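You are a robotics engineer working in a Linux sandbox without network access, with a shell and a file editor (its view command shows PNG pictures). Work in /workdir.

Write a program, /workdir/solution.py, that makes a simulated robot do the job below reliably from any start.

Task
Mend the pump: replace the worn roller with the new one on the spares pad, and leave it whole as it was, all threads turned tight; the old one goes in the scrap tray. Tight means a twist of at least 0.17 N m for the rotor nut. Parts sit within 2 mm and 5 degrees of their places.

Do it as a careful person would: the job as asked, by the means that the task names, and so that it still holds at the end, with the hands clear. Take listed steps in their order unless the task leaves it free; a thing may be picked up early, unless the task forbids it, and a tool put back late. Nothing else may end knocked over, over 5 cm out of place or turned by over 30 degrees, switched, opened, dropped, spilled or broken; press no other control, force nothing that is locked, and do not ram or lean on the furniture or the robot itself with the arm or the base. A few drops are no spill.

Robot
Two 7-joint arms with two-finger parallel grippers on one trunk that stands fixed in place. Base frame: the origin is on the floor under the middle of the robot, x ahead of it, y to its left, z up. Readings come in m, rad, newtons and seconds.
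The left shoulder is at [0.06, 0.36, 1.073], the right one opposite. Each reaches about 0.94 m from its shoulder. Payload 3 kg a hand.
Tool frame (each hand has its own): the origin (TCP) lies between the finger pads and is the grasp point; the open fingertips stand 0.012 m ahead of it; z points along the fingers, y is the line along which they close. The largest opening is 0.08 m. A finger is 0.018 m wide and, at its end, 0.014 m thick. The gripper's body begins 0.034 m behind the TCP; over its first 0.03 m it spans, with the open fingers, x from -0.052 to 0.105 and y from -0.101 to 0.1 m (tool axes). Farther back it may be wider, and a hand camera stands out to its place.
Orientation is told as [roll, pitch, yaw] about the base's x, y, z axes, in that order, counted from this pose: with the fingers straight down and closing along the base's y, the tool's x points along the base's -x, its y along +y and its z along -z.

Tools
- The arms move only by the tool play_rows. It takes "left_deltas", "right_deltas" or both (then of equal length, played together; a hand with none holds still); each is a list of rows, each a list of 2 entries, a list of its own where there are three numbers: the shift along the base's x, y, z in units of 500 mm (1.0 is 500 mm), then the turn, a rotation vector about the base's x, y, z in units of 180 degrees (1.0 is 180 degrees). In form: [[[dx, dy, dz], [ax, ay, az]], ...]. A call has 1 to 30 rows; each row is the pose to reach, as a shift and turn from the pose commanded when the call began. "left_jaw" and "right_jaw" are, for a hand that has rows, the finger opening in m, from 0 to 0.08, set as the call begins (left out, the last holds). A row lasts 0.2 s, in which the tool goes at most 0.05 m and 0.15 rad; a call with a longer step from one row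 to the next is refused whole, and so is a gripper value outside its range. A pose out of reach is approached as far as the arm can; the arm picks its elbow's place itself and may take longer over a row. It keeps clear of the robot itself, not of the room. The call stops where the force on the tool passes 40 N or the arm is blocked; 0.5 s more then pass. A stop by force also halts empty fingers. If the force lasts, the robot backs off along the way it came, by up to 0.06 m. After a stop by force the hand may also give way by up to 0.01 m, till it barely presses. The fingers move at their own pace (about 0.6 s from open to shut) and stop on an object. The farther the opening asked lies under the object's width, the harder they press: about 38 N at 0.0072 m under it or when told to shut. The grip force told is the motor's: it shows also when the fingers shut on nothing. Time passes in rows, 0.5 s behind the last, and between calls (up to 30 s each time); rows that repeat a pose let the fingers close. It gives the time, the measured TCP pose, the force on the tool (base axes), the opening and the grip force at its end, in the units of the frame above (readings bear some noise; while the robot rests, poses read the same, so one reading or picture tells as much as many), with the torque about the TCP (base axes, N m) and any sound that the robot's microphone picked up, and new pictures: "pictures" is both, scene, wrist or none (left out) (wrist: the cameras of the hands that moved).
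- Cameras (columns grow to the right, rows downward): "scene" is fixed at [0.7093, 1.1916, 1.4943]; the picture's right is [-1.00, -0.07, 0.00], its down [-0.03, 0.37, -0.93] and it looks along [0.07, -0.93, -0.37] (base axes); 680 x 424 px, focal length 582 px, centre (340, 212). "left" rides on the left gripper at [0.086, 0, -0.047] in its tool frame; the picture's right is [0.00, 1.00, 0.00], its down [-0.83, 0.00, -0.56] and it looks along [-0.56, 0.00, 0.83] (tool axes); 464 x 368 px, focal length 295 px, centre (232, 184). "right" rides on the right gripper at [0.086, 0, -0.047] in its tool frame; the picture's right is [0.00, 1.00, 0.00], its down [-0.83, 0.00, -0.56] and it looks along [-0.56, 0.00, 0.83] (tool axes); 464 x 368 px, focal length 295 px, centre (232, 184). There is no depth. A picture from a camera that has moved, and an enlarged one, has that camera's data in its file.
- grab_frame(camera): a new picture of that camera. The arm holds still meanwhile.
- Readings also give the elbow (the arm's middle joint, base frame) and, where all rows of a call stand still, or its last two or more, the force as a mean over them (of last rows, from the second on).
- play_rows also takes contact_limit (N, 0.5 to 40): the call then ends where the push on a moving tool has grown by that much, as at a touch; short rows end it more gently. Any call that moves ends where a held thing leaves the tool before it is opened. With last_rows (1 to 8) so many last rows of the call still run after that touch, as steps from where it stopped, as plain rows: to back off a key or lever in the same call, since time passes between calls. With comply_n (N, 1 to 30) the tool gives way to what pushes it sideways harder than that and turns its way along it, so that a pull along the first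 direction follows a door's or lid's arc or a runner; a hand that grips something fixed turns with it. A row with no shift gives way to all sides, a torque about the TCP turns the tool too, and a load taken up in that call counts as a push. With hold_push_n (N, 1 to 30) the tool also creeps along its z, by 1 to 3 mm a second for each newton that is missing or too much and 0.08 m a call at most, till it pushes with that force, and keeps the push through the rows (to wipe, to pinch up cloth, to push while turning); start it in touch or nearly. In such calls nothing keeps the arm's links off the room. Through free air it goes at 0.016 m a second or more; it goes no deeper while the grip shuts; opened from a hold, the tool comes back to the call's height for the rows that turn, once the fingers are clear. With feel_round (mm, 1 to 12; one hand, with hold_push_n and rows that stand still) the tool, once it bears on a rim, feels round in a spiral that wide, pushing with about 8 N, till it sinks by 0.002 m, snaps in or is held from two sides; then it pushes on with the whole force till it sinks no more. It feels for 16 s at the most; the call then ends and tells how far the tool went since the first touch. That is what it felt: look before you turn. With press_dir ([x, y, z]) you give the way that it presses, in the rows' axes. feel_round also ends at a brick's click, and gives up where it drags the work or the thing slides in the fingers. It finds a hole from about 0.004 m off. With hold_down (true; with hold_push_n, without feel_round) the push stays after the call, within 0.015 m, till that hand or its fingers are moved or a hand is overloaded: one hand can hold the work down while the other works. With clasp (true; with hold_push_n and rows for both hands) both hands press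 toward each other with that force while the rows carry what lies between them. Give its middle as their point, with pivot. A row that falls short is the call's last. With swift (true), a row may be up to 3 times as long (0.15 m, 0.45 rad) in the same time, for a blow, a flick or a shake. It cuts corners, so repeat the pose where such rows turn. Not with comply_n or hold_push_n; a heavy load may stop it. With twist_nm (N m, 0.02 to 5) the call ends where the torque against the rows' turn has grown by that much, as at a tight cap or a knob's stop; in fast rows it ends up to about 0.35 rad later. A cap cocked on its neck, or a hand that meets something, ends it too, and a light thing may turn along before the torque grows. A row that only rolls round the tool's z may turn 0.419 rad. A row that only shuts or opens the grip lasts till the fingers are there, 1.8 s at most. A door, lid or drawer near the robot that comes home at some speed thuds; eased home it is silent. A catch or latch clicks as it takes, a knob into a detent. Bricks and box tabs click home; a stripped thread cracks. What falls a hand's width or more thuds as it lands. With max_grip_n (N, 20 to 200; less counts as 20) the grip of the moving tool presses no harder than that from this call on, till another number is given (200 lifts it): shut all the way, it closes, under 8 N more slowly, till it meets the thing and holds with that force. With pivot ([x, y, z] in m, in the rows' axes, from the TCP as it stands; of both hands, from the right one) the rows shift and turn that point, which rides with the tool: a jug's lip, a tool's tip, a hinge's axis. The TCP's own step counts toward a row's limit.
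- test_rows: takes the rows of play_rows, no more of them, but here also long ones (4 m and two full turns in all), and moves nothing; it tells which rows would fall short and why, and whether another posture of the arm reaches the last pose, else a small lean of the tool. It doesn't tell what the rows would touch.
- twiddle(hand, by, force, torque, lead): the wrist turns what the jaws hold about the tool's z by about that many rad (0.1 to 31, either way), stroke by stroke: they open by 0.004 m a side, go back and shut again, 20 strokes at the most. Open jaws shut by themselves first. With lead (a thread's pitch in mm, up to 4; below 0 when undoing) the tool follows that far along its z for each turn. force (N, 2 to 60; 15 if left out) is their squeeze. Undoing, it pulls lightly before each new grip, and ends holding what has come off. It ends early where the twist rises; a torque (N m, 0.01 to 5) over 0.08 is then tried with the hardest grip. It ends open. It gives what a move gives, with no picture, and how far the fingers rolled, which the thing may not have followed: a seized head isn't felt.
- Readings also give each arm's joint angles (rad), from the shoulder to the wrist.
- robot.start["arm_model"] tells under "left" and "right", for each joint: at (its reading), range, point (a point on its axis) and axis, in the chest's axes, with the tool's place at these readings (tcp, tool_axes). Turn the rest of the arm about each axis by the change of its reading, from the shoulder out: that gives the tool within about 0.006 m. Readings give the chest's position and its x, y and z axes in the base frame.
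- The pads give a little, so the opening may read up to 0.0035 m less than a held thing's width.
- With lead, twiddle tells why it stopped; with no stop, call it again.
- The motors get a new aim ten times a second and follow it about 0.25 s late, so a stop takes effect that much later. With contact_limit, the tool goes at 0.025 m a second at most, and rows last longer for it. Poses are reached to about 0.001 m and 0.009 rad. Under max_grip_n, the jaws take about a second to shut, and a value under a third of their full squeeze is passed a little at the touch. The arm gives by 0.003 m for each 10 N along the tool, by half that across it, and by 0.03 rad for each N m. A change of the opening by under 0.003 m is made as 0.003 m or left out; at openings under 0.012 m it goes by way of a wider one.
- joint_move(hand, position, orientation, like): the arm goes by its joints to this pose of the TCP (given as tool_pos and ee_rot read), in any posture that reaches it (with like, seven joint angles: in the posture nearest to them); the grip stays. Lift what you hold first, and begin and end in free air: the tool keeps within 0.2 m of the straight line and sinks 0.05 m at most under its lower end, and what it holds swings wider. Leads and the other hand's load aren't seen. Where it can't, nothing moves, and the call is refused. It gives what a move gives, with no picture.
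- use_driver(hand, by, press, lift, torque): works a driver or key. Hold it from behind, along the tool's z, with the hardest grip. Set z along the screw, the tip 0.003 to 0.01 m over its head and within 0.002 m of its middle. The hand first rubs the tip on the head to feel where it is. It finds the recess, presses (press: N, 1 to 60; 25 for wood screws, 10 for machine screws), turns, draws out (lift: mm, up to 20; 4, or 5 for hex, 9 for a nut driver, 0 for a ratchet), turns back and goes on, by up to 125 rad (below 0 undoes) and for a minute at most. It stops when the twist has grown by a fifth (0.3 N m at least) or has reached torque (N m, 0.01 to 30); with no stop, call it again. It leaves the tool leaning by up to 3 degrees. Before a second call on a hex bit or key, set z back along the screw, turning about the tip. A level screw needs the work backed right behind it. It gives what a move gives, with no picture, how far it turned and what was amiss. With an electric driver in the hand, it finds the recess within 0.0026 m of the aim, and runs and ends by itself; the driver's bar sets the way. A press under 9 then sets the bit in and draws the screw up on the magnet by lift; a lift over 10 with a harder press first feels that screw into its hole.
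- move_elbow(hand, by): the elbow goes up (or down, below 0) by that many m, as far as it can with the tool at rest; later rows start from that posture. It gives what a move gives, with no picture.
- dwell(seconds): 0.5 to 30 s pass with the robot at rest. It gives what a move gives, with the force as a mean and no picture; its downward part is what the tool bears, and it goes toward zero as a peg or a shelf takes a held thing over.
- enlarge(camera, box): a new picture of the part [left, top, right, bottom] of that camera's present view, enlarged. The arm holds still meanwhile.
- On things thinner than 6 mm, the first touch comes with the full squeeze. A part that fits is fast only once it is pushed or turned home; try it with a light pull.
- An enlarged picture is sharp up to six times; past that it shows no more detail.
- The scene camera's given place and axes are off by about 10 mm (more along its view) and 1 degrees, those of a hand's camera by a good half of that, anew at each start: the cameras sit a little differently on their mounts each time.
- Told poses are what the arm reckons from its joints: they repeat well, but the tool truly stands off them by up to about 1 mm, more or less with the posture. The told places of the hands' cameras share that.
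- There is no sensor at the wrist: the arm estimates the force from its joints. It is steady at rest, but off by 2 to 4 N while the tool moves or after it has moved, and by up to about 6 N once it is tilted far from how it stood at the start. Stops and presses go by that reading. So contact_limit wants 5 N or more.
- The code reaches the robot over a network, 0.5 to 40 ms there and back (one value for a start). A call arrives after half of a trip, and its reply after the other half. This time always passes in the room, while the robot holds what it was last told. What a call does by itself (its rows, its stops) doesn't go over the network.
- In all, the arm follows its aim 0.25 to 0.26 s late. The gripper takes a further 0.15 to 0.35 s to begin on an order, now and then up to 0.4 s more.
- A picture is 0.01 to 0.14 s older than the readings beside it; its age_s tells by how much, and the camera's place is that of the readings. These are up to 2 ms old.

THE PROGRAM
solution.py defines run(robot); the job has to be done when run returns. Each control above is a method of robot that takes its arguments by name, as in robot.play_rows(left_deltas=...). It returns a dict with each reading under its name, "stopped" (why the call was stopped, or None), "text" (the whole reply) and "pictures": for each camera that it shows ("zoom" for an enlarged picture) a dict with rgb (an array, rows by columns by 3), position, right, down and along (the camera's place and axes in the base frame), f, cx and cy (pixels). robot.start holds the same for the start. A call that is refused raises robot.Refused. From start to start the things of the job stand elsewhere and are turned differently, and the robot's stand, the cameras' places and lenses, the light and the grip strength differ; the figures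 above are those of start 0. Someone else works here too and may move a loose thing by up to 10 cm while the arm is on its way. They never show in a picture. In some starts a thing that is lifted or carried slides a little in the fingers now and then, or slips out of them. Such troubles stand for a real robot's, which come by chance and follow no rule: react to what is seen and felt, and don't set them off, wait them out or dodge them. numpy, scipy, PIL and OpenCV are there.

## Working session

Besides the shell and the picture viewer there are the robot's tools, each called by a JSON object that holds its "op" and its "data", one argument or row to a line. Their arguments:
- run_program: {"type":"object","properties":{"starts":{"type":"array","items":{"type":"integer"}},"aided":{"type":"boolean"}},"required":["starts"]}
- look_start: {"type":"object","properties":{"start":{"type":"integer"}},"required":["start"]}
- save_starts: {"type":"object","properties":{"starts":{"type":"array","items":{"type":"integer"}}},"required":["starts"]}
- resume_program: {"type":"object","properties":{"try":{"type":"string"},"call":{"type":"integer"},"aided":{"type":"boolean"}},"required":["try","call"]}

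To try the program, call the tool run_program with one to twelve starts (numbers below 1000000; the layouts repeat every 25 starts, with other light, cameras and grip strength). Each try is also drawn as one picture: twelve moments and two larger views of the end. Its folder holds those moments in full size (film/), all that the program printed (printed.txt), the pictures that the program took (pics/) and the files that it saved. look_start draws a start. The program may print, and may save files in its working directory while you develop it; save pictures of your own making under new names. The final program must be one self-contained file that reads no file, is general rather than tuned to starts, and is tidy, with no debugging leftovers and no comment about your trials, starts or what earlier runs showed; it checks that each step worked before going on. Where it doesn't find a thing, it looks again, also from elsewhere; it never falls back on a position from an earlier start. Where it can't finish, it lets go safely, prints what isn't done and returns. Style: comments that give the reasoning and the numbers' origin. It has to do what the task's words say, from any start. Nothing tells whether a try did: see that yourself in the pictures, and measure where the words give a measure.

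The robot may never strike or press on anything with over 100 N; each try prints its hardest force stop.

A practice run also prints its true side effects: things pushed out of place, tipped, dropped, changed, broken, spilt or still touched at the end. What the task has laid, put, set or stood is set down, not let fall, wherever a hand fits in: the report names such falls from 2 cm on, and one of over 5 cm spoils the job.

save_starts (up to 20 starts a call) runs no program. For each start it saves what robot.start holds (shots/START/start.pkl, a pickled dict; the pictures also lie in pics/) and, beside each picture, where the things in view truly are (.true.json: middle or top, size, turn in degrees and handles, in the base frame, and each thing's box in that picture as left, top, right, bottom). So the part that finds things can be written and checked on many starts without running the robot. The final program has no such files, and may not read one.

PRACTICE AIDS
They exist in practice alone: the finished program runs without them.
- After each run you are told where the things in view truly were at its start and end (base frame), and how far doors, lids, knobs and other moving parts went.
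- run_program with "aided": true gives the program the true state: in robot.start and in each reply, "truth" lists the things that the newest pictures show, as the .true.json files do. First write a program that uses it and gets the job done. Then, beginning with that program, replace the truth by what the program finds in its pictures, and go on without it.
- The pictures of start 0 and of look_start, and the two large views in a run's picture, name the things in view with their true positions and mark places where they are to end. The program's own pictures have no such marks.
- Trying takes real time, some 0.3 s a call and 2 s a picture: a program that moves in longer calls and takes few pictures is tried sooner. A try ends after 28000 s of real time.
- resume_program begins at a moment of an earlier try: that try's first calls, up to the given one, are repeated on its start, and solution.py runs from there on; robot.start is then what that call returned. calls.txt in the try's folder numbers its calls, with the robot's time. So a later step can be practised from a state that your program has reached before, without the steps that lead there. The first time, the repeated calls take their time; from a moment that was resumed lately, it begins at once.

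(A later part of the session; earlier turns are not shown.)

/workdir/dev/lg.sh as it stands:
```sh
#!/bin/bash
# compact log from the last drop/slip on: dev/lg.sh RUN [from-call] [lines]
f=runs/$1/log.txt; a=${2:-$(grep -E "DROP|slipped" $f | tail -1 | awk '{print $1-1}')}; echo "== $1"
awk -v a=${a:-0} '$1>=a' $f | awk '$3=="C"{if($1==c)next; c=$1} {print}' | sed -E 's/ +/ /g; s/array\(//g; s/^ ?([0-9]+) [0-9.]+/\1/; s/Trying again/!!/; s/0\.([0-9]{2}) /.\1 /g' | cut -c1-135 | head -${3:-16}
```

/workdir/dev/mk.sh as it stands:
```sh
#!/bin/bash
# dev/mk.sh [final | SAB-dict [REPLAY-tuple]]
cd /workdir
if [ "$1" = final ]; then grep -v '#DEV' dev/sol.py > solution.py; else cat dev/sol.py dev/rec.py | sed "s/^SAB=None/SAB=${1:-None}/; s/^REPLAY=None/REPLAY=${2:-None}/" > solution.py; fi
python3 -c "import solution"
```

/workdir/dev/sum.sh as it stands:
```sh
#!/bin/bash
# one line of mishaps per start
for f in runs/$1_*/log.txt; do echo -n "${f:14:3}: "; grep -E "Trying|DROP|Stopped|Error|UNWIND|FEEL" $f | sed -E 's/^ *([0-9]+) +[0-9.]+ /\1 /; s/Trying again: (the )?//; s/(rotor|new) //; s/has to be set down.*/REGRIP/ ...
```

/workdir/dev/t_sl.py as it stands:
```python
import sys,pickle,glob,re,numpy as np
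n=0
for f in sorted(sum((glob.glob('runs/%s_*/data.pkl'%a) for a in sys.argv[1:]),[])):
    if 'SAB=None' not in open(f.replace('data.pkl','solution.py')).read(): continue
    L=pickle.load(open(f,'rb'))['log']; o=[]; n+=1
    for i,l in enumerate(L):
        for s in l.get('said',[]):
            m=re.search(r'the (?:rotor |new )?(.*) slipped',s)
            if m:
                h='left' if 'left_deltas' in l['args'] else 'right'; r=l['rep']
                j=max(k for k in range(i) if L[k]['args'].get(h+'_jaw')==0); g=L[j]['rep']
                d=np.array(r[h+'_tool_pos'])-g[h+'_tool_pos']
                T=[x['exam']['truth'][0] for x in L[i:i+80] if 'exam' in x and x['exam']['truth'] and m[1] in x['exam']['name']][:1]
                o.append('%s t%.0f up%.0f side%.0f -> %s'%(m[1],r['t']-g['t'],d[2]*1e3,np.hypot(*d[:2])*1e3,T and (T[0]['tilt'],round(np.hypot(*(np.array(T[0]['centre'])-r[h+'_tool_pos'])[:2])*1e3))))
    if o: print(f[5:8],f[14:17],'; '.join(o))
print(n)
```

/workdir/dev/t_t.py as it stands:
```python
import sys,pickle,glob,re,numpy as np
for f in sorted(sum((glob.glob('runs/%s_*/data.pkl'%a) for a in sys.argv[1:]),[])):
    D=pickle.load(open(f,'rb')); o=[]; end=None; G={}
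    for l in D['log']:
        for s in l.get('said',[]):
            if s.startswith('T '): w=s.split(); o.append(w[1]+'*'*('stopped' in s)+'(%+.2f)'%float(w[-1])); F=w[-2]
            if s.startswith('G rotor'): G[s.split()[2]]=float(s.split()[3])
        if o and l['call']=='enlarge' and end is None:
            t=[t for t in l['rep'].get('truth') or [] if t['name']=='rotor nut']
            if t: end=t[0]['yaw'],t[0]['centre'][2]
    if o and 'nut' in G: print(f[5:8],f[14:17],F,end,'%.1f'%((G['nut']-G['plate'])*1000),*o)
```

```bash
cd /workdir; sed -n 1,200p dev/rec.py; dev/mk.sh None "('038_start216',357)"
```

```text
import pickle, builtins, traceback
SAB=None
REPLAY=None
class Rec:
    def __init__(s,robot):
        s.r=robot; s.start=robot.start; s.Refused=robot.Refused; s.log=[]; s.tag=''; s.out=[]; s.t=0; s.done=set(); s.z0=None; s.up=False
        s.rng=np.random.default_rng((0 if REPLAY else int(np.asarray(robot.start['pictures']['left']['rgb']).sum()))+(SAB or {}).get('seed',0))
    def sabotage(s,k):
        h=s.job.hand; p=h and h.holding
        if not p: s.z0=None; s.up=False; return
        if s.z0 is None: s.z0=h.tcp[2]
        key=h.name+'_deltas'; rows=k.get(key)
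        if rows is None or s.tag in s.done or not any(n in p.name for n in SAB['parts']) or 'hold_push_n' in k or k.get('contact_limit',99)<12: return
        for i,(sh,_) in enumerate(rows):
            s.up=s.up or h.tcp[2]+sh[2]*0.5>s.z0+0.03
            if s.up and s.rng.random()<SAB['p']:
                s.done.add(s.tag); kk=dict(k); kk[key]=rows[:i+1]; s.r.play_rows(**kk)
                R=lambda r:Rotation.from_rotvec(np.array(r)*np.pi)
                rest=[[list(np.subtract(a,rows[i][0])),list((R(b)*R(rows[i][1]).inv()).as_rotvec()/np.pi)] for a,b in rows[i+1:i+4]] or [[[0,0,0],[0,0,0]]]*3
                r=dict(s.r.play_rows(**{key:rest,h.name+'_jaw':p.width+0.012})); r['stopped']='left the tool'
                print('DROP',p.name,np.round(np.array(r[h.name+'_tool_pos'])-s.job.at(s.job.rotor.place,p.grip_height),3)); return r
    def __getattr__(s,n):
        f=getattr(s.r,n)
        def call(**k):
            r=(SAB and n=='play_rows' and s.sabotage(k)) or f(**k)
            h=s.job.hand
            s.log.append(dict(call=n,tag=s.tag,args=k,rep=r,mount=h and h.camera.mount.copy(),white=h and h.camera.white)); s.t=r.get('t',s.t); return r
        return call
TN={'new roller':'roller','guard':'pump guard'}
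_rec=Job.recognise
def _recognise(s,part,views):
    R=s.robot; g=(part.place.copy(),part.attitude); floor=s.grid.read(s.heights(part),part.middle); ok=_rec(s,part,views)
    T=[t for t in R.log[-1]['rep'].get('truth') or [] if t['name']==TN.get(part.name,part.name) and 'centre' in t]
    if part is s.new: T=[t for t in T if min(distance(t['centre'],p) for p in s.rotor.place+s.rotor.attitude.apply(PINS[1:]))>0.004]
    R.log[-1]['exam']=dict(name=part.name,guess=g,floor=floor,bench=s.bench,truth=T,ok=ok)
    if T: print('   true',T[0]['centre'],'tilt',T[0]['tilt'],'yaw',T[0]['yaw'],'ok' if ok else 'REJECTED')
    return ok
Job.recognise=_recognise
_run=run
def rebuild(run,n):
    """the job as the run's own code left it after n calls, re-classed to the present code"""
    import types,sys
    src=open('/workdir/runs/%s/solution.py'%run).read().split('import pickle, builtins, traceback')[0]
    old=types.ModuleType('old'); sys.modules['old']=old; exec(src,old.__dict__); old.print=lambda *a:None
    D=pickle.load(open('/workdir/runs/%s/data.pkl'%run,'rb')); L=D['log'][:n]
    class End(BaseException): pass
    class P:
        start=D['start']; i=0
        class Refused(Exception): pass
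        def __getattr__(s,name):
            def f(**k):
                if s.i>=len(L): raise End()
                l=L[s.i]; s.i+=1; assert l['call']==name,(s.i,l['call'],name); return l['rep']
            return f
    p=P()
    try: old.run(p)
    except End: pass
    J=p.job; fresh=Job(p)
    for o in [J,J.grid,J.grip,J.rotor,*J.parts,*J.hands,*[h.camera for h in J.hands],*[h.whole_view for h in J.hands],*sum(J.first_views.values(),[])]:
        if o is not None: o.__class__=globals()[type(o).__name__]
    for a,b in zip(J.parts+[J.rotor],fresh.parts+[fresh.rotor]): a.colour,a.rims,a.blob=b.colour,b.rims,b.blob
    for a,b in zip([J]+J.hands,[fresh]+fresh.hands):
        for k,v in vars(b).items(): a.__dict__.setdefault(k,v)
    return J,p.tag,D['start']
def _resume(R):
    J,tag,R.start=rebuild(*REPLAY); R.job=J
    for o in [J]+J.hands: o.robot=R
    steps=J.steps(); steps=steps[[s[0] for s in steps].index(tag):]; first=[1]
    def step(f,*a):
        if first: first.pop(); raise Mishap('resumed')
        f(*a)
    try:
        for s in steps: R.tag=s[0]; J.attempt(step,*s[1:])
        print("The pump is mended.")
    except Stuck as e: print('Stopped',e)
    J.stand_clear()
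if REPLAY: _run=_resume
def run(robot):
    global print
    R=Rec(robot); import faulthandler; F=open('live.txt','w',buffering=1); faulthandler.enable(F)
    def print(*a):
        m=' '.join(str(x) for x in a); R.out.append('%3d %5.1f %s'%(len(R.log),R.t,m)); R.log and R.log[-1].setdefault('said',[]).append(m)
        F.write(R.out[-1]+'\n')
        if m.startswith(('Stopped','The pump','The hand')): builtins.print(m[:110])
    try: _run(R)
    except Exception: R.out.append(traceback.format_exc()); builtins.print(traceback.format_exc()[-300:])
    finally:
        import resource; R.out.append('999 rss %d MB'%(resource.getrusage(0).ru_maxrss/1024))
        pickle.dump(dict(start=R.start,log=R.log),open('data.pkl','wb')); open('log.txt','w').write('\n'.join(R.out)+'\n')
```

{"op": "resume_program", "data": {
  "try": "038_start216",
  "call": 357,
  "aided": true
}}

```text
start 216: the program ran to its end; ended at 890 s after 122 calls; force stops 0; side effects: none; picture: runs/039_start216/film.png
truly, at the start (base frame, m): roller middle [0.717, 0.044, 0.947], turned -90.0 degrees; roller middle [0.717, -0.004, 0.947], turned -90.0 degrees; roller middle [0.825, 0.15, 0.884], turned 96.0 degrees; rotor plate middle [0.696, 0.02, 0.969], turned -90.0 degrees; rotor nut middle [0.703, 0.02, 0.984], turned -90.0 degrees; pump guard middle [0.703, 0.02, 0.972], turned -90.0 degrees; worn roller middle [0.675, 0.02, 0.947], turned -90.0 degrees; scrap top [0.668, -0.18, 0.874], turned -90.0 degrees; scrap tray middle [0.668, -0.18, 0.882], turned -90.0 degrees
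truly, at the end (base frame, m): roller middle [0.717, 0.044, 0.947], turned -90.0 degrees; roller middle [0.675, 0.02, 0.947], turned 97.0 degrees; rotor plate middle [0.696, 0.02, 0.969], turned -90.0 degrees; rotor nut middle [0.703, 0.02, 0.984], turned 129.0 degrees; pump guard middle [0.703, 0.02, 0.972], turned -90.0 degrees; worn roller middle [0.668, -0.181, 0.888], turned -112.0 degrees; scrap top [0.668, -0.18, 0.874], turned -90.0 degrees
truly, parts that move: left lab cupboard door turns from 0 (shut) to 108 (open) degrees: 0 at the start, 0 to 0 on the way, 0 at the end; right lab cupboard door turns from 0 (shut) to 108 (open) degrees: 0 at the start, 0 to 0 on the way, 0 at the end
The pump is mended.
```

```bash
cd /workdir; dev/lg.sh 038_start217 185 70 | cut -c1-170; dev/lg.sh 038_start213 180 45 | cut -c1-170; python3 dev/t_t.py 038 | cut -c1-200 | head -30
```

```text
== 038_start217
185 E worn roller 90:29 ([ 0.6711, -0.1775, 0.8885]), [0., 0., 1.]))
185 true [0.67, -0.177, 0.888] tilt 0 yaw -91.0 ok
189 M rotor [0.7041 0.0201 0.9335] d[0.9 0.1] yaw 0.012 q0.88
193 E new roller 86:25 ([0.7384, 0.2642, 0.8845]), [0., 0., 1.]))
193 true [0.737, 0.264, 0.884] tilt 0 yaw 170.0 ok
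193 P new roller [0.738 0.264 0.898] [90. 0. 0.] cost .31 0.31
196 M new roller [0.7377 0.2649 0.8705] d[-0.7 0.7] yaw 0.000 q0.82
203 !!: the new roller slipped out of the fingers.
211 C new roller [.74 0.025 0.886] 0.21
215 E new roller 25:11 32:18 32:18 26:17 29:14 32:15 False
215 true [0.702, 0.14, 0.881] tilt 90 yaw 175.0 REJECTED
219 E new roller 31:16 36:15 40:13 31:15 32:14 38:15 False
219 true [0.702, 0.14, 0.881] tilt 90 yaw 175.0 REJECTED
223 E new roller 37:13 40:14 41:14 41:11 20:10 46:14 False
223 true [0.702, 0.14, 0.881] tilt 90 yaw 175.0 REJECTED
227 E new roller 24:11 38:14 51:15 45:14 47:13 49:14 False
227 true [0.702, 0.14, 0.881] tilt 90 yaw 175.0 REJECTED
231 E new roller 36:9 33:11 43:12 26:9 29:11 34:15 False
231 true [0.702, 0.14, 0.881] tilt 90 yaw 175.0 REJECTED
235 E new roller 20:1 46:10 49:11 34:8 38:10 26:5 False
235 true [0.702, 0.14, 0.881] tilt 90 yaw 175.0 REJECTED
255 C new roller [0.745 0.269 .87 ] 0.74
259 E new roller 40:2 30:1 43:2 41:1 43:2 39:2 False
259 true [0.702, 0.14, 0.881] tilt 90 yaw 175.0 REJECTED
263 E new roller 30:7 50:16 41:17 75:26 75:26 76:26 ([0.7021, 0.1401, 0.8819]), [ 0.1 , 1. , -0.02]))
263 true [0.702, 0.14, 0.881] tilt 90 yaw 175.0 ok
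263 !!: there is no room for the hand at the new roller.
263 P new roller [0.702 .14 0.905] [-80. 0. 0.] cost .03 0.13
273 E new roller 21:7 68:23 68:23 69:24 68:23 69:23 ([0.6634, 0.1413, 0.8814]), [0.09, 1. , 0.03]))
273 true [0.663, 0.14, 0.881] tilt 90 yaw 175.0 ok
273 P new roller [0.664 0.154 0.889] [80. 43. -7.] cost 1.53 1.63
277 M new roller [0.6622 0.1271 0.8809] d[ 0. -0.2] yaw 1.408 q0.78
281 P new roller [.75 0.226 0.898] [-60. 0. 0.] cost .23 0.23
281 P new roller [0.754 0.231 0.899] [-130. -40. 0.] cost .22 0.22
289 M rotor [0.7037 0.021 0.9335] d[-0.4 1. ] yaw 0.017 q0.81
293 E new roller 94:26 ([0.7513, 0.2283, 0.8845]), [0., 0., 1.]))
293 true [0.751, 0.228, 0.884] tilt 0 yaw 37.0 ok
293 P new roller [0.751 0.228 0.898] [-60. 0. 0.] cost .30 0.30
296 M new roller [0.7507 0.2287 0.8705] d[-0.6 0.4] yaw -2.258 q0.73
308 L new roller -0.1 -0.1
314 G new roller 0.9615 None
318 M rotor [0.703 0.0201 0.9335] d[-0.6 -0.9] yaw 0.001 q0.87
319 M new roller [0.6751 0.0199 0.9335] d[ 0. -0.2] yaw 0.001 q0.65
321 M rotor [0.7034 .02 0.9335] d[ 0.3 -0.1] yaw 0.007 q0.94
325 E rotor plate 85:72/76:56 ([0.751 , 0.1514, 0.8785]), [0., 0., 1.]))
325 true [0.751, 0.158, 0.878] tilt 0 yaw 180.0 ok
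325 P rotor plate [0.751 0.151 .89 ] [-90. 0. 0.] cost .31 0.31
328 M rotor plate [0.7512 0.1522 0.8705] d[0.2 0.8] yaw -1.573 q0.91
337 H -4.6 [-0. 0.1 -0.8] q0.53
342 L rotor plate 1.9 1.8
348 G rotor plate 0.9779 None
352 M rotor plate [0.703 .02 0.9615] d[-0.4 -0. ] yaw -0.001 q0.68
356 E rotor nut 92:26/56:17 ([0.6584, 0.1923, 0.8805]), [0., 0., 1.]))
356 true [0.658, 0.192, 0.88] tilt 0 yaw 119.0 ok
356 P rotor nut [0.658 0.192 0.888] [10. 0. 0.] cost .28 0.28
359 M rotor nut [0.6583 0.1922 0.8735] d[-0.1 -0.1] yaw -1.263 q0.97
372 L rotor nut 1.0 1.0
375 pull 0.0 -6.3
422 T .00 f38.2 0.04
431 T .00 stopped in row 2 (left hand): the torque grew by the amount f37.7 -0.12
441 T .00 stopped in row 2 (left hand): the torque grew by the amount f38.0 -0.17
447 G rotor nut 0.9916 None
451 M rotor nut [0.7023 0.0207 0.9775] d[-0.6 0.7] yaw 0.000 q0.87
455 E guard 78:18 ([0.6502, 0.3939, 0.9225]), [0., 0., 1.]))
455 true [0.649, 0.394, 0.922] tilt 0 yaw -90.0 ok
455 P guard [.65 0.394 0.967] [0. 0. 0.] cost .28 0.28
458 M guard [0.6495 0.3938 0.8705] d[-0.7 -0.1] yaw 0.000 q0.92
470 L guard 1.7 1.6
476 G guard 1.0243 snap
477 The pump is mended.
== 038_start213
180 M rotor [ 0.7023 -0.0798 0.9333] d[ 0.2 -0.3] yaw -0.006 q0.92
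184 E new roller 92:23 ([0.7437, 0.0881, 0.8843]), [0., 0., 1.]))
184 true [0.745, 0.088, 0.884] tilt 0 yaw -171.0 ok
184 P new roller [0.743 0.088 0.897] [30. -5. 0.] cost .68 0.68
187 M new roller [0.7437 0.0876 0.8703] d[ 0. -0.5] yaw 0.000 q0.67
193 !!: the new roller has to be set down and taken squarely.
193 P new roller [0.641 0.162 0.897] [0. 0. 0.] cost .25 0.25
193 P new roller [0.641 0.162 0.897] [ 0. -5. 0.] cost .00 0.00
200 M rotor [ 0.7024 -0.0799 0.9333] d[ 0. -0.1] yaw -0.011 q0.92
204 E new roller 86:26 ([0.6412, 0.1621, 0.8843]), [0., 0., 1.]))
204 true [0.642, 0.162, 0.884] tilt 0 yaw 159.0 ok
204 P new roller [0.641 0.162 0.897] [0. 0. 0.] cost .28 0.28
207 M new roller [0.6427 0.1658 0.8703] d[1.5 3.7] yaw -0.524 q0.33
207 !!: the new roller is no longer where it was.
210 M rotor [ 0.7026 -0.0798 0.9333] d[0.2 0.2] yaw 0.007 q0.89
214 E new roller 34:3 41:5 51:9 39:7 43:6 36:6 False
214 true [0.698, 0.205, 0.884] tilt 0 yaw 159.0 REJECTED
221 C new roller [0.698 0.205 .87 ] 0.37
227 E new roller 90:25 ([0.6982, 0.2053, 0.8843]), [0., 0., 1.]))
227 true [0.698, 0.205, 0.884] tilt 0 yaw 159.0 ok
227 P new roller [0.698 0.205 0.897] [0. 0. 0.] cost .28 0.28
230 M new roller [0.6973 0.2051 0.8703] d[-0.8 -0.3] yaw -0.524 q0.82
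235 !!: the new roller has to be set down and taken squarely.
235 P new roller [0.641 0.027 0.897] [-70. 0. 0.] cost .15 0.15
235 P new roller [0.641 0.027 0.897] [-70. 0. 0.] cost .02 0.02
244 M rotor [ 0.7021 -0.0795 0.9333] d[-0.5 0.3] yaw -0.012 q0.89
249 E new roller 82:25 ([0.6413, 0.0261, 0.8843]), [0., 0., 1.]))
249 true [0.642, 0.026, 0.884] tilt 0 yaw 88.0 ok
249 P new roller [0.641 0.026 0.897] [-60. 0. 0.] cost .30 0.40
253 M new roller [0.6411 0.0267 0.8703] d[-0.2 0.6] yaw -1.745 q0.75
264 L new roller 31.7 19.4
266 L new roller -0.4 -0.5
272 G new roller 0.9612 None
276 M rotor [ 0.7021 -0.0796 0.9333] d[ 0. -0.1] yaw -0.009 q0.87
277 M new roller [ 0.6741 -0.0797 0.9333] d[-0. -0.3] yaw -0.009 q0.62
279 M rotor [ 0.7022 -0.0797 0.9333] d[ 0.1 -0.1] yaw -0.014 q0.90
283 E rotor plate 81:71/72:54 ([ 0.767 , -0.2329, 0.8783]), [0., 0., 1.]))
283 true [0.761, -0.231, 0.878] tilt 0 yaw -110.0 ok
283 P rotor plate [ 0.767 -0.233 0.889] [-20. 0. 0.] cost .29 0.29
286 M rotor plate [ 0.7663 -0.2329 0.8703] d[-0.7 0. ] yaw -0.343 q0.83
293 H -0.3 [-0.7 0.4 -0.6] q0.49
297 L rotor plate 4.2 0.7
303 G rotor plate 0.9776 None
307 M rotor plate [ 0.7019 -0.0797 0.9613] d[-0.3 0. ] yaw -0.014 q0.73
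311 E rotor nut 96:27/62:19 ([0.6663, 0.0949, 0.8803]), [0., 0., 1.]))
038 207 f41.7 (-176.0, 0.984) 13.9 0.00(+0.08) 0.00*(+0.06) 0.00*(+0.08)
038 210 f42.8 (154.0, 0.984) 14.0 0.00*(+0.01) 0.00*(+0.20)
038 211 f34.8 (151.0, 0.984) 14.0 0.00*(+0.06) 0.00*(-0.12)
038 212 f38.2 (149.0, 0.984) 13.9 0.00(+0.24) 0.00*(+0.11) 0.00*(-0.07)
038 213 f42.7 (147.0, 0.984) 14.3 0.00(+0.24) 0.00*(+0.08) 0.00*(-0.12)
038 214 f41.7 (163.0, 0.984) 14.0 0.00(+0.41) 0.00*(+0.18) 0.00*(+0.06)
038 215 f32.0 (164.0, 0.984) 14.1 0.00(+0.32) 0.00*(+0.01) 0.00*(+0.02)
038 217 f38.0 (154.0, 0.984) 13.7 0.00(+0.04) 0.00*(-0.12) 0.00*(-0.17)
038 218 f37.1 (106.0, 0.984) 14.1 0.00(+0.15) 0.00*(-0.01) 0.00*(-0.06)
038 219 f42.9 (158.0, 0.984) 14.2 0.00*(+0.30) 0.00*(+0.11)
038 220 f45.1 (140.0, 0.984) 14.1 0.00*(-0.30) 0.00*(-0.25)
```

```bash
cd /workdir; grep -h -A1 "E rotor plate" runs/*/log.txt | grep true | awk '{for(i=1;i<=NF;i++) if($i=="tilt") print $(i+1)}' | sort -n | uniq -c; for f in runs/*/log.txt; do if grep -A1 "E rotor plate" $f | grep -q "tilt 1[0-9][0-9]"; then echo $f; fi; done; grep -h -A1 "E guard" runs/*/log.txt | grep true | awk '{for(i=1;i<=NF;i++) if($i=="tilt") print $(i+1)}' | sort -n | uniq -c; python3 dev/t_sl.py '03[0-8]' | tail -30; du -sh runs; df -h /workdir | tail -1
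```

```text
    121 0
      8 31
      8 32
      1 64
      1 73
     14 155
      3 156
     21 180
runs/021_start135/log.txt
runs/022_start135/log.txt
runs/023_start129/log.txt
runs/024_start135/log.txt
    153 0
      3 2
      1 12
      3 14
      1 17
      1 23
      3 25
030 179 nut t1 up76 side1 -> (180, 40)
030 182 guard t1 up35 side0 -> (0, 1)
030 186 guard t1 up34 side1 -> (0, 1); nut t8 up24 side2 -> (0, 2)
031 196 plate t1 up69 side1 -> (0, 6)
031 198 guard t7 up86 side374 -> (0, 19)
032 197 nut t1 up69 side1 -> (0, 2); nut t2 up135 side1 -> (180, 69); nut t7 up112 side109 -> (90, 155)
032 205 guard t10 up8 side344 -> (0, 47); nut t8 up24 side3 -> (0, 3)
032 209 nut t2 up120 side1 -> (0, 1); nut t1 up91 side0 -> (90, 226); nut t2 up87 side0 -> (0, 23)
038 210 guard t1 up79 side1 -> (0, 26)
038 216 nut t4 up141 side155 -> (171, 103)
038 217 roller t4 up135 side193 -> (90, 62)
49
6.5G	runs
/dev/vda        252G  8.7G   73G  11% /
```

```bash
cd /workdir; for r in 021_start135 022_start135 023_start129 024_start135; do echo $r; grep -n "DROP\|SAB=" runs/$r/log.txt runs/$r/solution.py | head -5; grep -n -B3 -A1 "tilt 1[5-9][0-9]" runs/$r/log.txt | head -8 | cut -c1-150; done; tail -5 runs/024_start135/log.txt | cut -c1-200
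```

```text
021_start135
runs/021_start135/log.txt:11: 45  68.8 DROP guard [ 0.    -0.001  0.084]
runs/021_start135/log.txt:24:142 228.6 DROP rotor plate [-0.012  0.119  0.135]
runs/021_start135/solution.py:1179:SAB=dict(p=0.06,parts=['guard','nut','plate','roller'])
runs/021_start135/solution.py:1197:                print('DROP',p.name,np.round(np.array(r[h.name+'_tool_pos'])-s.job.at(s.job.rotor.place,p.grip_height),3)); return r
24-142 228.6 DROP rotor plate [-0.012  0.119  0.135]
25-143 231.0 Trying again: the rotor plate slipped out of the fingers.
26-148 236.8 E rotor plate [0.6849 0.122  0.879 ] axis [0. 0. 1.] q [0.19 0.18]
27:148 236.8    true [0.67, 0.136, 0.878] tilt 180 yaw -134.0 REJECTED
28-154 244.9 C rotor plate [0.669 0.142 0.871] 0.58
--
30-154 244.9 C rotor plate [0.651 0.16  0.886] 0.34
31-154 244.9 C rotor plate [ 0.754 -0.178  0.871] 0.27
022_start135
runs/022_start135/log.txt:12: 43  68.3 DROP guard [-0.001  0.     0.084]
runs/022_start135/log.txt:29:144 235.1 DROP rotor plate [-0.013  0.119  0.134]
runs/022_start135/solution.py:1244:SAB=dict(p=0.06,parts=['guard','nut','plate','roller'],seed=0)
runs/022_start135/solution.py:1262:                print('DROP',p.name,np.round(np.array(r[h.name+'_tool_pos'])-s.job.at(s.job.rotor.place,p.grip_height),3)); return r
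33-153 245.2 C rotor plate [0.664 0.162 0.921] 0.42
34-153 245.2 C rotor plate [0.644 0.196 0.901] 0.38
35-157 250.2 E rotor plate [0.78 0.79 0.95] (array([0.6676, 0.1879, 0.8819]), array([ 0., -0., -1.]))
36:157 250.2    true [0.671, 0.182, 0.881] tilt 180 yaw -148.0 ok
37-157 250.2 Trying again: there is no room for the hand at the rotor plate.
38-161 266.0 E rotor plate [0.38 0.75 0.31 0.41] (array([0.6673, 0.1879, 0.8934]), array([-0.01,  0.  ,  1.  ]))
39:161 266.0    true [0.671, 0.182, 0.881] tilt 180 yaw -148.0 ok
40-161 266.0 Trying again: there is no room for the hand at the rotor plate.
023_start129
runs/023_start129/log.txt:14: 47  75.7 DROP guard [ 0.073 -0.321  0.135]
runs/023_start129/log.txt:31:152 258.5 DROP rotor plate [ 0.06  -0.098  0.134]
runs/023_start129/solution.py:1266:SAB=dict(p=0.06,parts=['guard','nut','plate','roller'],seed=0)
runs/023_start129/solution.py:1284:                print('DROP',p.name,np.round(np.array(r[h.name+'_tool_pos'])-s.job.at(s.job.rotor.place,p.grip_height),3)); return r
35-161 272.5 C rotor plate [0.903 0.147 0.87 ] 0.50
36-161 272.5 C rotor plate [ 0.96  -0.168  0.92 ] 0.49
37-165 278.0 E rotor plate [0.37 0.39 0.49 0.58] False
38:165 278.0    true [0.773, -0.248, 0.886] tilt 155 yaw 71.0 REJECTED
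39-169 294.9 E rotor plate [0.42 0.43 0.63 0.7 ] (array([ 0.7832, -0.2505,  0.892 ]), array([0.4 , 0.01, 0.92]))
40:169 294.9    true [0.773, -0.248, 0.886] tilt 155 yaw 71.0 ok
41-169 294.9 P rotor plate [ 0.788 -0.248  0.907] [-48.   0. -18.] cost 1.00 1.00
--
024_start135
runs/024_start135/log.txt:12: 45  71.5 DROP guard [ 0.001 -0.     0.084]
runs/024_start135/log.txt:29:141 238.2 DROP rotor plate [0.015 0.117 0.134]
runs/024_start135/log.txt:45:201 349.1 DROP worn roller [-0.028 -0.     0.135]
runs/024_start135/log.txt:76:313 541.5 DROP rotor plate [ 0.    -0.001  0.13 ]
runs/024_start135/log.txt:106:402 733.5 DROP rotor nut [0.001 0.    0.13 ]
33-150 251.0 C rotor plate [0.705 0.151 0.871] 0.37
34-150 251.0 C rotor plate [0.688 0.119 0.871] 0.36
35-154 256.0 E rotor plate 58:53/75:63 (array([0.6792, 0.1425, 0.8788]), array([ 0., -0., -1.]))
36:154 256.0    true [0.673, 0.139, 0.878] tilt 180 yaw 124.0 ok
37-154 256.0 P rotor plate [0.686 0.141 0.889] [-116.  -15.    0.] cost 0.88 0.98
568 1007.3 P guard [0.759 0.171 0.968] [0. 0. 0.] cost 0.28 0.28
571 1011.3 M guard [0.7595 0.1711 0.8708] d[ 0.2 -0.3] yaw 0.000 q0.96
585 1036.7 L guard 2.0 1.9
591 1046.4 G guard 1.0249 snap
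592 1047.1 The pump is mended.
```

```bash
cd /workdir; sed -n 35,46p runs/024_start135/log.txt | cut -c1-170; sed -n 55,80p runs/024_start135/log.txt | cut -c1-170; grep -n "def hand_over" runs/024_start135/solution.py
```

```text
154 256.0 E rotor plate 58:53/75:63 (array([0.6792, 0.1425, 0.8788]), array([ 0., -0., -1.]))
154 256.0    true [0.673, 0.139, 0.878] tilt 180 yaw 124.0 ok
154 256.0 P rotor plate [0.686 0.141 0.889] [-116.  -15.    0.] cost 0.88 0.98
157 267.5 M rotor plate [0.6799 0.1435 0.8868] d[0.7 1. ] yaw 0.598 q0.74
177 305.0 P rotor plate [ 0.75  -0.106  0.89 ] [90.  0.  0.] cost 0.17 0.17
188 329.8 M rotor [0.7031 0.0209 0.9338] d[0.2 0.8] yaw 0.001 q0.71
190 335.1 M rotor [0.7035 0.0205 0.9338] d[ 0.4 -0.4] yaw 0.002 q0.85
190 335.1 true [-0.2   0.18  0.  ]
192 336.3 W [ 0.59 -0.   -0.  ]
195 339.2 M worn roller [0.6758 0.0208 0.9338] d[0.5 0.2] yaw 0.002 q0.81
201 349.1 DROP worn roller [-0.028 -0.     0.135]
202 351.7 Trying again: the worn roller slipped out of the fingers.
236 401.3    true [0.649, -0.09, 0.884] tilt 0 yaw -60.0 ok
236 401.3 P worn roller [ 0.65  -0.09   0.898] [70.  0.  0.] cost 0.30 0.30
239 409.8 M worn roller [ 0.6496 -0.0898  0.8708] d[-0.1 -0. ] yaw 0.526 q0.87
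244 418.3 P worn roller [ 0.662 -0.18   0.902] [0. 0. 0.] cost 0.00 0.10
257 439.7 E worn roller 98:33 (array([ 0.662 , -0.1797,  0.8888]), array([0., 0., 1.]))
257 439.7    true [0.661, -0.18, 0.888] tilt 0 yaw -131.0 ok
261 448.1 M rotor [0.7028 0.02   0.9338] d[-0.5 -0.7] yaw -0.002 q0.85
265 453.8 E new roller 65:21 84:30 (array([0.6068, 0.2194, 0.8858]), array([-0.23,  0.02,  0.97]))
265 453.8    true [0.606, 0.219, 0.886] tilt 14 yaw -72.0 ok
265 453.8 P new roller [0.604 0.22  0.898] [  0. -13.  -1.] cost 0.28 0.28
268 462.1 M new roller [0.6105 0.219  0.8722] d[ 0.5 -0.1] yaw -0.000 q0.88
281 487.3 L new roller 0.0 -0.2
287 498.2 G new roller 0.9621 None
291 501.1 M rotor [0.7029 0.0198 0.9338] d[ 0.1 -0.2] yaw -0.006 q0.90
292 501.1 M new roller [0.6749 0.0198 0.9338] d[-0.1 -0.1] yaw -0.006 q0.62
296 509.3 M rotor [0.7033 0.0204 0.9338] d[0.4 0.7] yaw 0.003 q0.92
300 514.2 E rotor plate 94:74/84:56 (array([ 0.7504, -0.1064,  0.8788]), array([0., 0., 1.]))
300 514.2    true [0.757, -0.104, 0.878] tilt 0 yaw 120.0 ok
300 514.2 P rotor plate [ 0.75  -0.106  0.89 ] [90.  0.  0.] cost 0.31 0.31
303 526.6 M rotor plate [ 0.7508 -0.1071  0.8708] d[ 0.4 -0.6] yaw -2.617 q0.84
312 540.1 H -0.4 [-0.8  1.1  0.5] q0.57
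313 541.5 DROP rotor plate [ 0.    -0.001  0.13 ]
314 543.7 Trying again: the rotor plate slipped out of the fingers.
322 552.4 C rotor plate [0.7   0.022 0.966] 0.83
322 552.4 C rotor plate [0.726 0.02  0.921] 0.61
322 552.4 C rotor plate [0.752 0.02  0.871] 0.47
1012:    def hand_over(self, part):
```

```bash
cd /workdir; dev/mk.sh "dict(p=0.09,parts=['plate'],seed=1)"
```

```text
(no output)
```

{"op": "run_program", "data": {
  "starts": [221,222,223,224,225,226,227,228,229,235],
  "aided": true
}}

```text
start 221: the program ran to its end; ended at 786 s after 451 calls; force stops 0; side effects: none; picture: runs/040_start221/film.png
truly, at the start (base frame, m): roller middle [0.717, 0.094, 0.947], turned -90.0 degrees; roller middle [0.717, 0.046, 0.947], turned -90.0 degrees; roller middle [0.698, 0.314, 0.884], turned -107.0 degrees; rotor plate middle [0.696, 0.07, 0.969], turned -90.0 degrees; rotor nut middle [0.703, 0.07, 0.984], turned -90.0 degrees; pump guard middle [0.703, 0.07, 0.972], turned -90.0 degrees; worn roller middle [0.675, 0.07, 0.947], turned -90.0 degrees; scrap top [0.668, -0.13, 0.874], turned -90.0 degrees; spares pad middle [0.658, 0.25, 0.871], turned -90.0 degrees; peristaltic pump middle [0.695, 0.07, 0.93], turned -90.0 degrees
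truly, at the end (base frame, m): roller middle [0.717, 0.046, 0.947], turned -90.0 degrees; roller middle [0.674, 0.07, 0.947], turned 163.0 degrees; rotor plate middle [0.695, 0.07, 0.969], turned -90.0 degrees; rotor nut middle [0.703, 0.07, 0.984], turned 153.0 degrees; pump guard middle [0.703, 0.07, 0.972], turned -90.0 degrees; worn roller middle [0.67, -0.13, 0.888], turned -90.0 degrees; scrap top [0.668, -0.13, 0.874], turned -90.0 degrees
truly, parts that move: left lab cupboard door turns from 0 (shut) to 108 (open) degrees: 0 at the start, 0 to 0 on the way, 0 at the end; right lab cupboard door turns from 0 (shut) to 108 (open) degrees: 0 at the start, 0 to 0 on the way, 0 at the end
The pump is mended.

start 222: the program ran to its end; ended at 318 s after 187 calls; force stops 0; side effects: none; picture: runs/040_start222/film.png
truly, at the start (base frame, m): roller middle [0.817, 0.144, 0.947], turned -90.0 degrees; roller middle [0.817, 0.096, 0.947], turned -90.0 degrees; roller middle [0.83, 0.359, 0.884], turned 130.0 degrees; rotor plate middle [0.796, 0.12, 0.969], turned -90.0 degrees; rotor nut middle [0.803, 0.12, 0.984], turned -90.0 degrees; pump guard middle [0.803, 0.12, 0.972], turned -90.0 degrees; worn roller middle [0.775, 0.12, 0.947], turned -90.0 degrees; scrap top [0.768, -0.08, 0.874], turned -90.0 degrees; spares pad middle [0.758, 0.3, 0.871], turned -90.0 degrees
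truly, at the end (base frame, m): roller middle [0.817, 0.144, 0.947], turned -90.0 degrees; roller middle [0.83, 0.359, 0.884], turned 130.0 degrees; rotor plate middle [0.796, 0.12, 0.97], turned -90.0 degrees; pump guard middle [0.749, 0.493, 0.922], turned -91.0 degrees; worn roller middle [0.775, 0.12, 0.947], turned -90.0 degrees; scrap top [0.768, -0.08, 0.874], turned -90.0 degrees
Stopped: the rotor nut is not to be found. Not done: undo the rotor nut; take the rotor plate off; put the wor

start 223: the program ran to its end; ended at 661 s after 393 calls; force stops 0; side effects: none; picture: runs/040_start223/film.png
truly, at the start (base frame, m): roller middle [0.717, 0.144, 0.947], turned -90.0 degrees; roller middle [0.717, 0.096, 0.947], turned -90.0 degrees; roller middle [0.733, 0.246, 0.884], turned -133.0 degrees; rotor plate middle [0.696, 0.12, 0.969], turned -90.0 degrees; rotor nut middle [0.703, 0.12, 0.984], turned -90.0 degrees; pump guard middle [0.703, 0.12, 0.972], turned -90.0 degrees; worn roller middle [0.675, 0.12, 0.947], turned -90.0 degrees; scrap top [0.668, -0.08, 0.874], turned -90.0 degrees; scrap tray middle [0.668, -0.08, 0.882], turned -90.0 degrees; peristaltic pump middle [0.695, 0.12, 0.93], turned -90.0 degrees; spares pad middle [0.658, 0.3, 0.871], turned -90.0 degrees
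truly, at the end (base frame, m): roller middle [0.716, 0.145, 0.947], turned -90.0 degrees; roller middle [0.675, 0.121, 0.947], turned -42.0 degrees; rotor plate middle [0.695, 0.121, 0.969], turned -90.0 degrees; rotor nut middle [0.702, 0.12, 0.984], turned 101.0 degrees; pump guard middle [0.702, 0.12, 0.972], turned -90.0 degrees; worn roller middle [0.669, -0.081, 0.888], turned -89.0 degrees; scrap top [0.668, -0.08, 0.874], turned -90.0 degrees; spares pad middle [0.658, 0.3, 0.871], turned -90.0 degrees
truly, parts that move: left lab cupboard door turns from 0 (shut) to 108 (open) degrees: 0 at the start, 0 to 0 on the way, 0 at the end; right lab cupboard door turns from 0 (shut) to 108 (open) degrees: 0 at the start, 0 to 0 on the way, 0 at the end
The pump is mended.

start 224: the program ran to its end; ended at 748 s after 439 calls; force stops 0; side effects: none; picture: runs/040_start224/film.png
truly, at the start (base frame, m): roller middle [0.717, 0.044, 0.947], turned -90.0 degrees; roller middle [0.717, -0.004, 0.947], turned -90.0 degrees; roller middle [0.773, 0.141, 0.884], turned 175.0 degrees; rotor plate middle [0.696, 0.02, 0.969], turned -90.0 degrees; rotor nut middle [0.703, 0.02, 0.984], turned -90.0 degrees; pump guard middle [0.703, 0.02, 0.972], turned -90.0 degrees; worn roller middle [0.675, 0.02, 0.947], turned -90.0 degrees; scrap top [0.668, -0.18, 0.874], turned -90.0 degrees; scrap tray middle [0.668, -0.18, 0.882], turned -90.0 degrees; spares pad middle [0.658, 0.2, 0.871], turned -90.0 degrees
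truly, at the end (base frame, m): roller middle [0.717, 0.044, 0.947], turned -90.0 degrees; roller middle [0.675, 0.02, 0.947], turned -95.0 degrees; rotor plate middle [0.695, 0.02, 0.969], turned -90.0 degrees; rotor nut middle [0.703, 0.02, 0.984], turned 155.0 degrees; pump guard middle [0.703, 0.02, 0.972], turned -91.0 degrees; worn roller middle [0.67, -0.179, 0.888], turned -89.0 degrees; scrap top [0.668, -0.18, 0.874], turned -90.0 degrees
truly, parts that move: left lab cupboard door turns from 0 (shut) to 108 (open) degrees: 0 at the start, 0 to 0 on the way, 0 at the end; right lab cupboard door turns from 0 (shut) to 108 (open) degrees: 0 at the start, 0 to 0 on the way, 0 at the end
The pump is mended.

start 225: the program ran to its end; ended at 852 s after 499 calls; force stops 0; side effects: none; picture: runs/040_start225/film.png
truly, at the start (base frame, m): roller middle [0.817, 0.144, 0.947], turned -90.0 degrees; roller middle [0.817, 0.096, 0.947], turned -90.0 degrees; roller middle [0.851, 0.29, 0.884], turned 70.0 degrees; rotor plate middle [0.796, 0.12, 0.969], turned -90.0 degrees; rotor nut middle [0.803, 0.12, 0.984], turned -90.0 degrees; pump guard middle [0.803, 0.12, 0.972], turned -90.0 degrees; worn roller middle [0.775, 0.12, 0.947], turned -90.0 degrees; scrap top [0.768, -0.08, 0.874], turned -90.0 degrees; scrap tray middle [0.768, -0.08, 0.882], turned -90.0 degrees
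truly, at the end (base frame, m): roller middle [0.817, 0.144, 0.947], turned -90.0 degrees; roller middle [0.775, 0.12, 0.947], turned 49.0 degrees; rotor plate middle [0.796, 0.12, 0.969], turned -90.0 degrees; rotor nut middle [0.803, 0.12, 0.984], turned -21.0 degrees; pump guard middle [0.803, 0.12, 0.972], turned -90.0 degrees; worn roller middle [0.771, -0.081, 0.888], turned -90.0 degrees; scrap top [0.768, -0.08, 0.874], turned -90.0 degrees
truly, parts that move: left lab cupboard door turns from 0 (shut) to 108 (open) degrees: 0 at the start, 0 to 0 on the way, 0 at the end; right lab cupboard door turns from 0 (shut) to 108 (open) degrees: 0 at the start, 0 to 0 on the way, 0 at the end
The pump is mended.

start 226: the program ran to its end; ended at 758 s after 442 calls; force stops 0; side effects: none; picture: runs/040_start226/film.png
truly, at the start (base frame, m): roller middle [0.717, -0.006, 0.947], turned -90.0 degrees; roller middle [0.717, -0.054, 0.947], turned -90.0 degrees; roller middle [0.753, 0.168, 0.884], turned -36.0 degrees; rotor plate middle [0.696, -0.03, 0.969], turned -90.0 degrees; rotor nut middle [0.703, -0.03, 0.984], turned -90.0 degrees; pump guard middle [0.703, -0.03, 0.972], turned -90.0 degrees; worn roller middle [0.675, -0.03, 0.947], turned -90.0 degrees; scrap top [0.668, -0.23, 0.874], turned -90.0 degrees; spares pad middle [0.658, 0.15, 0.871], turned -90.0 degrees; scrap tray middle [0.668, -0.23, 0.882], turned -90.0 degrees
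truly, at the end (base frame, m): roller middle [0.717, -0.006, 0.947], turned -90.0 degrees; roller middle [0.675, -0.03, 0.947], turned -36.0 degrees; rotor plate middle [0.696, -0.03, 0.969], turned -90.0 degrees; rotor nut middle [0.703, -0.03, 0.984], turned 147.0 degrees; pump guard middle [0.703, -0.03, 0.972], turned -89.0 degrees; worn roller middle [0.671, -0.229, 0.888], turned -100.0 degrees; scrap top [0.668, -0.23, 0.874], turned -90.0 degrees
truly, parts that move: left lab cupboard door turns from 0 (shut) to 108 (open) degrees: 0 at the start, 0 to 0 on the way, 0 at the end; right lab cupboard door turns from 0 (shut) to 108 (open) degrees: 0 at the start, 0 to 0 on the way, 0 at the end
The pump is mended.

start 227: the program ran to its end; ended at 1111 s after 568 calls; force stops 0; side effects: none; picture: runs/040_start227/film.png
truly, at the start (base frame, m): roller middle [0.817, 0.144, 0.947], turned -90.0 degrees; roller middle [0.817, 0.096, 0.947], turned -90.0 degrees; roller middle [0.744, 0.235, 0.884], turned -115.0 degrees; rotor plate middle [0.796, 0.12, 0.969], turned -90.0 degrees; rotor nut middle [0.803, 0.12, 0.984], turned -90.0 degrees; pump guard middle [0.803, 0.12, 0.972], turned -90.0 degrees; worn roller middle [0.775, 0.12, 0.947], turned -90.0 degrees; scrap top [0.768, -0.08, 0.874], turned -90.0 degrees; scrap tray middle [0.768, -0.08, 0.882], turned -90.0 degrees
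truly, at the end (base frame, m): roller middle [0.817, 0.144, 0.947], turned -90.0 degrees; roller middle [0.817, 0.096, 0.947], turned -90.0 degrees; roller middle [0.775, 0.12, 0.947], turned -54.0 degrees; rotor plate middle [0.835, -0.188, 0.878], turned 16.0 degrees; rotor nut middle [0.764, 0.307, 0.88], turned 101.0 degrees; pump guard middle [0.825, 0.492, 0.922], turned -90.0 degrees; worn roller middle [0.772, -0.08, 0.888], turned -90.0 degrees; scrap top [0.769, -0.08, 0.874], turned -90.0 degrees
truly, parts that move: left lab cupboard door turns from 0 (shut) to 108 (open) degrees: 0 at the start, 0 to 0 on the way, 0 at the end; right lab cupboard door turns from 0 (shut) to 108 (open) degrees: 0 at the start, 0 to 0 on the way, 0 at the end
Stopped: the rotor plate has to be set down and taken squarely. Not done: refit the rotor plate; refit and tig

start 228: the program ran to its end; ended at 806 s after 454 calls; force stops 0; side effects: none; picture: runs/040_start228/film.png
truly, at the start (base frame, m): roller middle [0.717, 0.144, 0.947], turned -90.0 degrees; roller middle [0.717, 0.096, 0.947], turned -90.0 degrees; roller middle [0.786, 0.242, 0.884], turned 120.0 degrees; rotor plate middle [0.696, 0.12, 0.969], turned -90.0 degrees; rotor nut middle [0.703, 0.12, 0.984], turned -90.0 degrees; pump guard middle [0.703, 0.12, 0.972], turned -90.0 degrees; worn roller middle [0.675, 0.12, 0.947], turned -90.0 degrees; scrap top [0.668, -0.08, 0.874], turned -90.0 degrees; spares pad middle [0.658, 0.3, 0.871], turned -90.0 degrees; scrap tray middle [0.668, -0.08, 0.882], turned -90.0 degrees; peristaltic pump middle [0.695, 0.12, 0.93], turned -90.0 degrees
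truly, at the end (base frame, m): roller middle [0.716, 0.144, 0.947], turned -90.0 degrees; roller middle [0.716, 0.096, 0.947], turned -90.0 degrees; roller middle [0.674, 0.12, 0.947], turned -168.0 degrees; rotor plate middle [0.695, 0.12, 0.969], turned -90.0 degrees; rotor nut middle [0.703, 0.12, 0.984], turned 154.0 degrees; pump guard middle [0.703, 0.12, 0.972], turned -89.0 degrees; worn roller middle [0.67, -0.081, 0.888], turned -67.0 degrees; scrap top [0.668, -0.08, 0.874], turned -90.0 degrees; spares pad middle [0.658, 0.3, 0.871], turned -90.0 degrees
truly, parts that move: left lab cupboard door turns from 0 (shut) to 108 (open) degrees: 0 at the start, 0 to 0 on the way, 0 at the end; right lab cupboard door turns from 0 (shut) to 108 (open) degrees: 0 at the start, 0 to 0 on the way, 0 at the end
The pump is mended.

start 229: the program ran to its end; ended at 753 s after 439 calls; force stops 0; side effects: none; picture: runs/040_start229/film.png
truly, at the start (base frame, m): roller middle [0.767, -0.006, 0.947], turned -90.0 degrees; roller middle [0.767, -0.054, 0.947], turned -90.0 degrees; roller middle [0.747, -0.146, 0.884], turned 105.0 degrees; rotor plate middle [0.746, -0.03, 0.969], turned -90.0 degrees; rotor nut middle [0.753, -0.03, 0.984], turned -90.0 degrees; pump guard middle [0.753, -0.03, 0.972], turned -90.0 degrees; worn roller middle [0.725, -0.03, 0.947], turned -90.0 degrees; scrap top [0.718, -0.23, 0.874], turned -90.0 degrees; spares pad middle [0.708, 0.15, 0.871], turned -90.0 degrees; peristaltic pump middle [0.745, -0.03, 0.93], turned -90.0 degrees
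truly, at the end (base frame, m): roller middle [0.767, -0.006, 0.947], turned -90.0 degrees; roller middle [0.767, -0.054, 0.947], turned -90.0 degrees; roller middle [0.725, -0.03, 0.947], turned 26.0 degrees; rotor plate middle [0.756, -0.036, 0.969], turned 30.0 degrees; rotor nut middle [0.753, -0.03, 0.984], turned 134.0 degrees; pump guard middle [0.753, -0.03, 0.972], turned -90.0 degrees; worn roller middle [0.721, -0.23, 0.888], turned -49.0 degrees; scrap top [0.718, -0.23, 0.874], turned -90.0 degrees
truly, parts that move: right lab cupboard door turns from 0 (shut) to 108 (open) degrees: 0 at the start, 0 to 0 on the way, 0 at the end
The pump is mended.

start 235: the program ran to its end; ended at 836 s after 468 calls; force stops 0; side effects: none; picture: runs/040_start235/film.png
truly, at the start (base frame, m): roller middle [0.717, 0.044, 0.947], turned -90.0 degrees; roller middle [0.717, -0.004, 0.947], turned -90.0 degrees; roller middle [0.606, 0.219, 0.886], turned -72.0 degrees; rotor plate middle [0.696, 0.02, 0.969], turned -90.0 degrees; rotor nut middle [0.703, 0.02, 0.984], turned -90.0 degrees; pump guard middle [0.703, 0.02, 0.972], turned -90.0 degrees; worn roller middle [0.675, 0.02, 0.947], turned -90.0 degrees; scrap top [0.668, -0.18, 0.874], turned -90.0 degrees; spares pad middle [0.649, 0.196, 0.871], turned -97.0 degrees; peristaltic pump middle [0.695, 0.02, 0.93], turned -90.0 degrees; scrap tray middle [0.668, -0.18, 0.882], turned -90.0 degrees
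truly, at the end (base frame, m): roller middle [0.717, 0.044, 0.947], turned -90.0 degrees; roller middle [0.717, -0.004, 0.947], turned -90.0 degrees; roller middle [0.675, 0.02, 0.947], turned -72.0 degrees; rotor plate middle [0.706, 0.026, 0.969], turned 150.0 degrees; rotor nut middle [0.703, 0.02, 0.984], turned 151.0 degrees; pump guard middle [0.703, 0.02, 0.972], turned -89.0 degrees; worn roller middle [0.671, -0.18, 0.888], turned -91.0 degrees; scrap top [0.669, -0.18, 0.874], turned -90.0 degrees
truly, parts that move: left lab cupboard door turns from 0 (shut) to 108 (open) degrees: 0 at the start, 0 to 0 on the way, 0 at the end; right lab cupboard door turns from 0 (shut) to 108 (open) degrees: 0 at the start, 0 to 0 on the way, 0 at the end
The pump is mended.
```

```bash
cd /workdir; dev/sum.sh 040 | cut -c1-400; dev/lg.sh 040_start222 60 60 | cut -c1-170
```

```text
221: 142 plate SLIP;246 plate SLIP;261 plate MOVED;
222: 127 nut SLIP;185 Stopped: the nut is not to be found. Not done:;
223: 249 nut MOVED;
224: 143 plate SLIP;252 plate SLIP;
225: 150 plate SLIP;263 plate SLIP;329 nut MOVED;356 nut REGRIP;
226: 142 plate SLIP;251 plate SLIP;
227: 150 plate SLIP;162 there is no room for the hand at the plate;278 plate MOVED;309 plate SLIP;354 plate REGRIP;378 plate REGRIP;401 plate REGRIP;423 plate REGRIP;447 plate REGRIP;469 plate REGRIP;491 plate REGRIP;513 plate REGRIP;537 plate REGRIP;561 plate REGRIP;561 Stopped: the plate REGRIP;
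228: 144 plate SLIP;245 plate SLIP;
229: 141 plate SLIP;241 plate SLIP;256 plate MOVED;
235: 140 plate SLIP;155 plate MOVED;167 fingers missed the plate;262 FEEL stopped in row 8 (left hand): it sank and;289 plate SLIP;
== 040_start222
61 P guard [.75 0.492 0.967] [0. 0. 0.] cost .57 0.57
61 P guard [.75 0.492 0.967] [0. 0. 0.] cost .00 0.00
68 M rotor nut [0.804 0.1203 0.9773] d[ 0.6 -0.2] yaw 0.000 q1.00
123 pull 2.6 -1.2
126 P rotor nut [0.766 0.299 0.887] [0. 0. 0.] cost .18 0.18
126 P rotor nut [0.766 0.299 0.887] [0. 0. 0.] cost .00 0.00
127 !!: the rotor nut slipped out of the fingers.
139 E rotor nut 0:10/0:9 0:15/0:15 0:15/0:15 0:15/0:15 0:12/0:12 0:15/0:15 False
139 true [0.83, 0.115, 0.945] tilt 90 yaw 101.0 REJECTED
143 E rotor nut 0:8/0:8 0:11/0:9 0:8/0:7 0:12/0:13 0:12/0:13 0:12/0:13 False
143 true [0.83, 0.115, 0.945] tilt 90 yaw 101.0 REJECTED
185 Stopped: the rotor nut is not to be found. Not done: undo the rotor nut; take the rotor plate off; put the worn roller in the scrap
999 rss 497 MB
```

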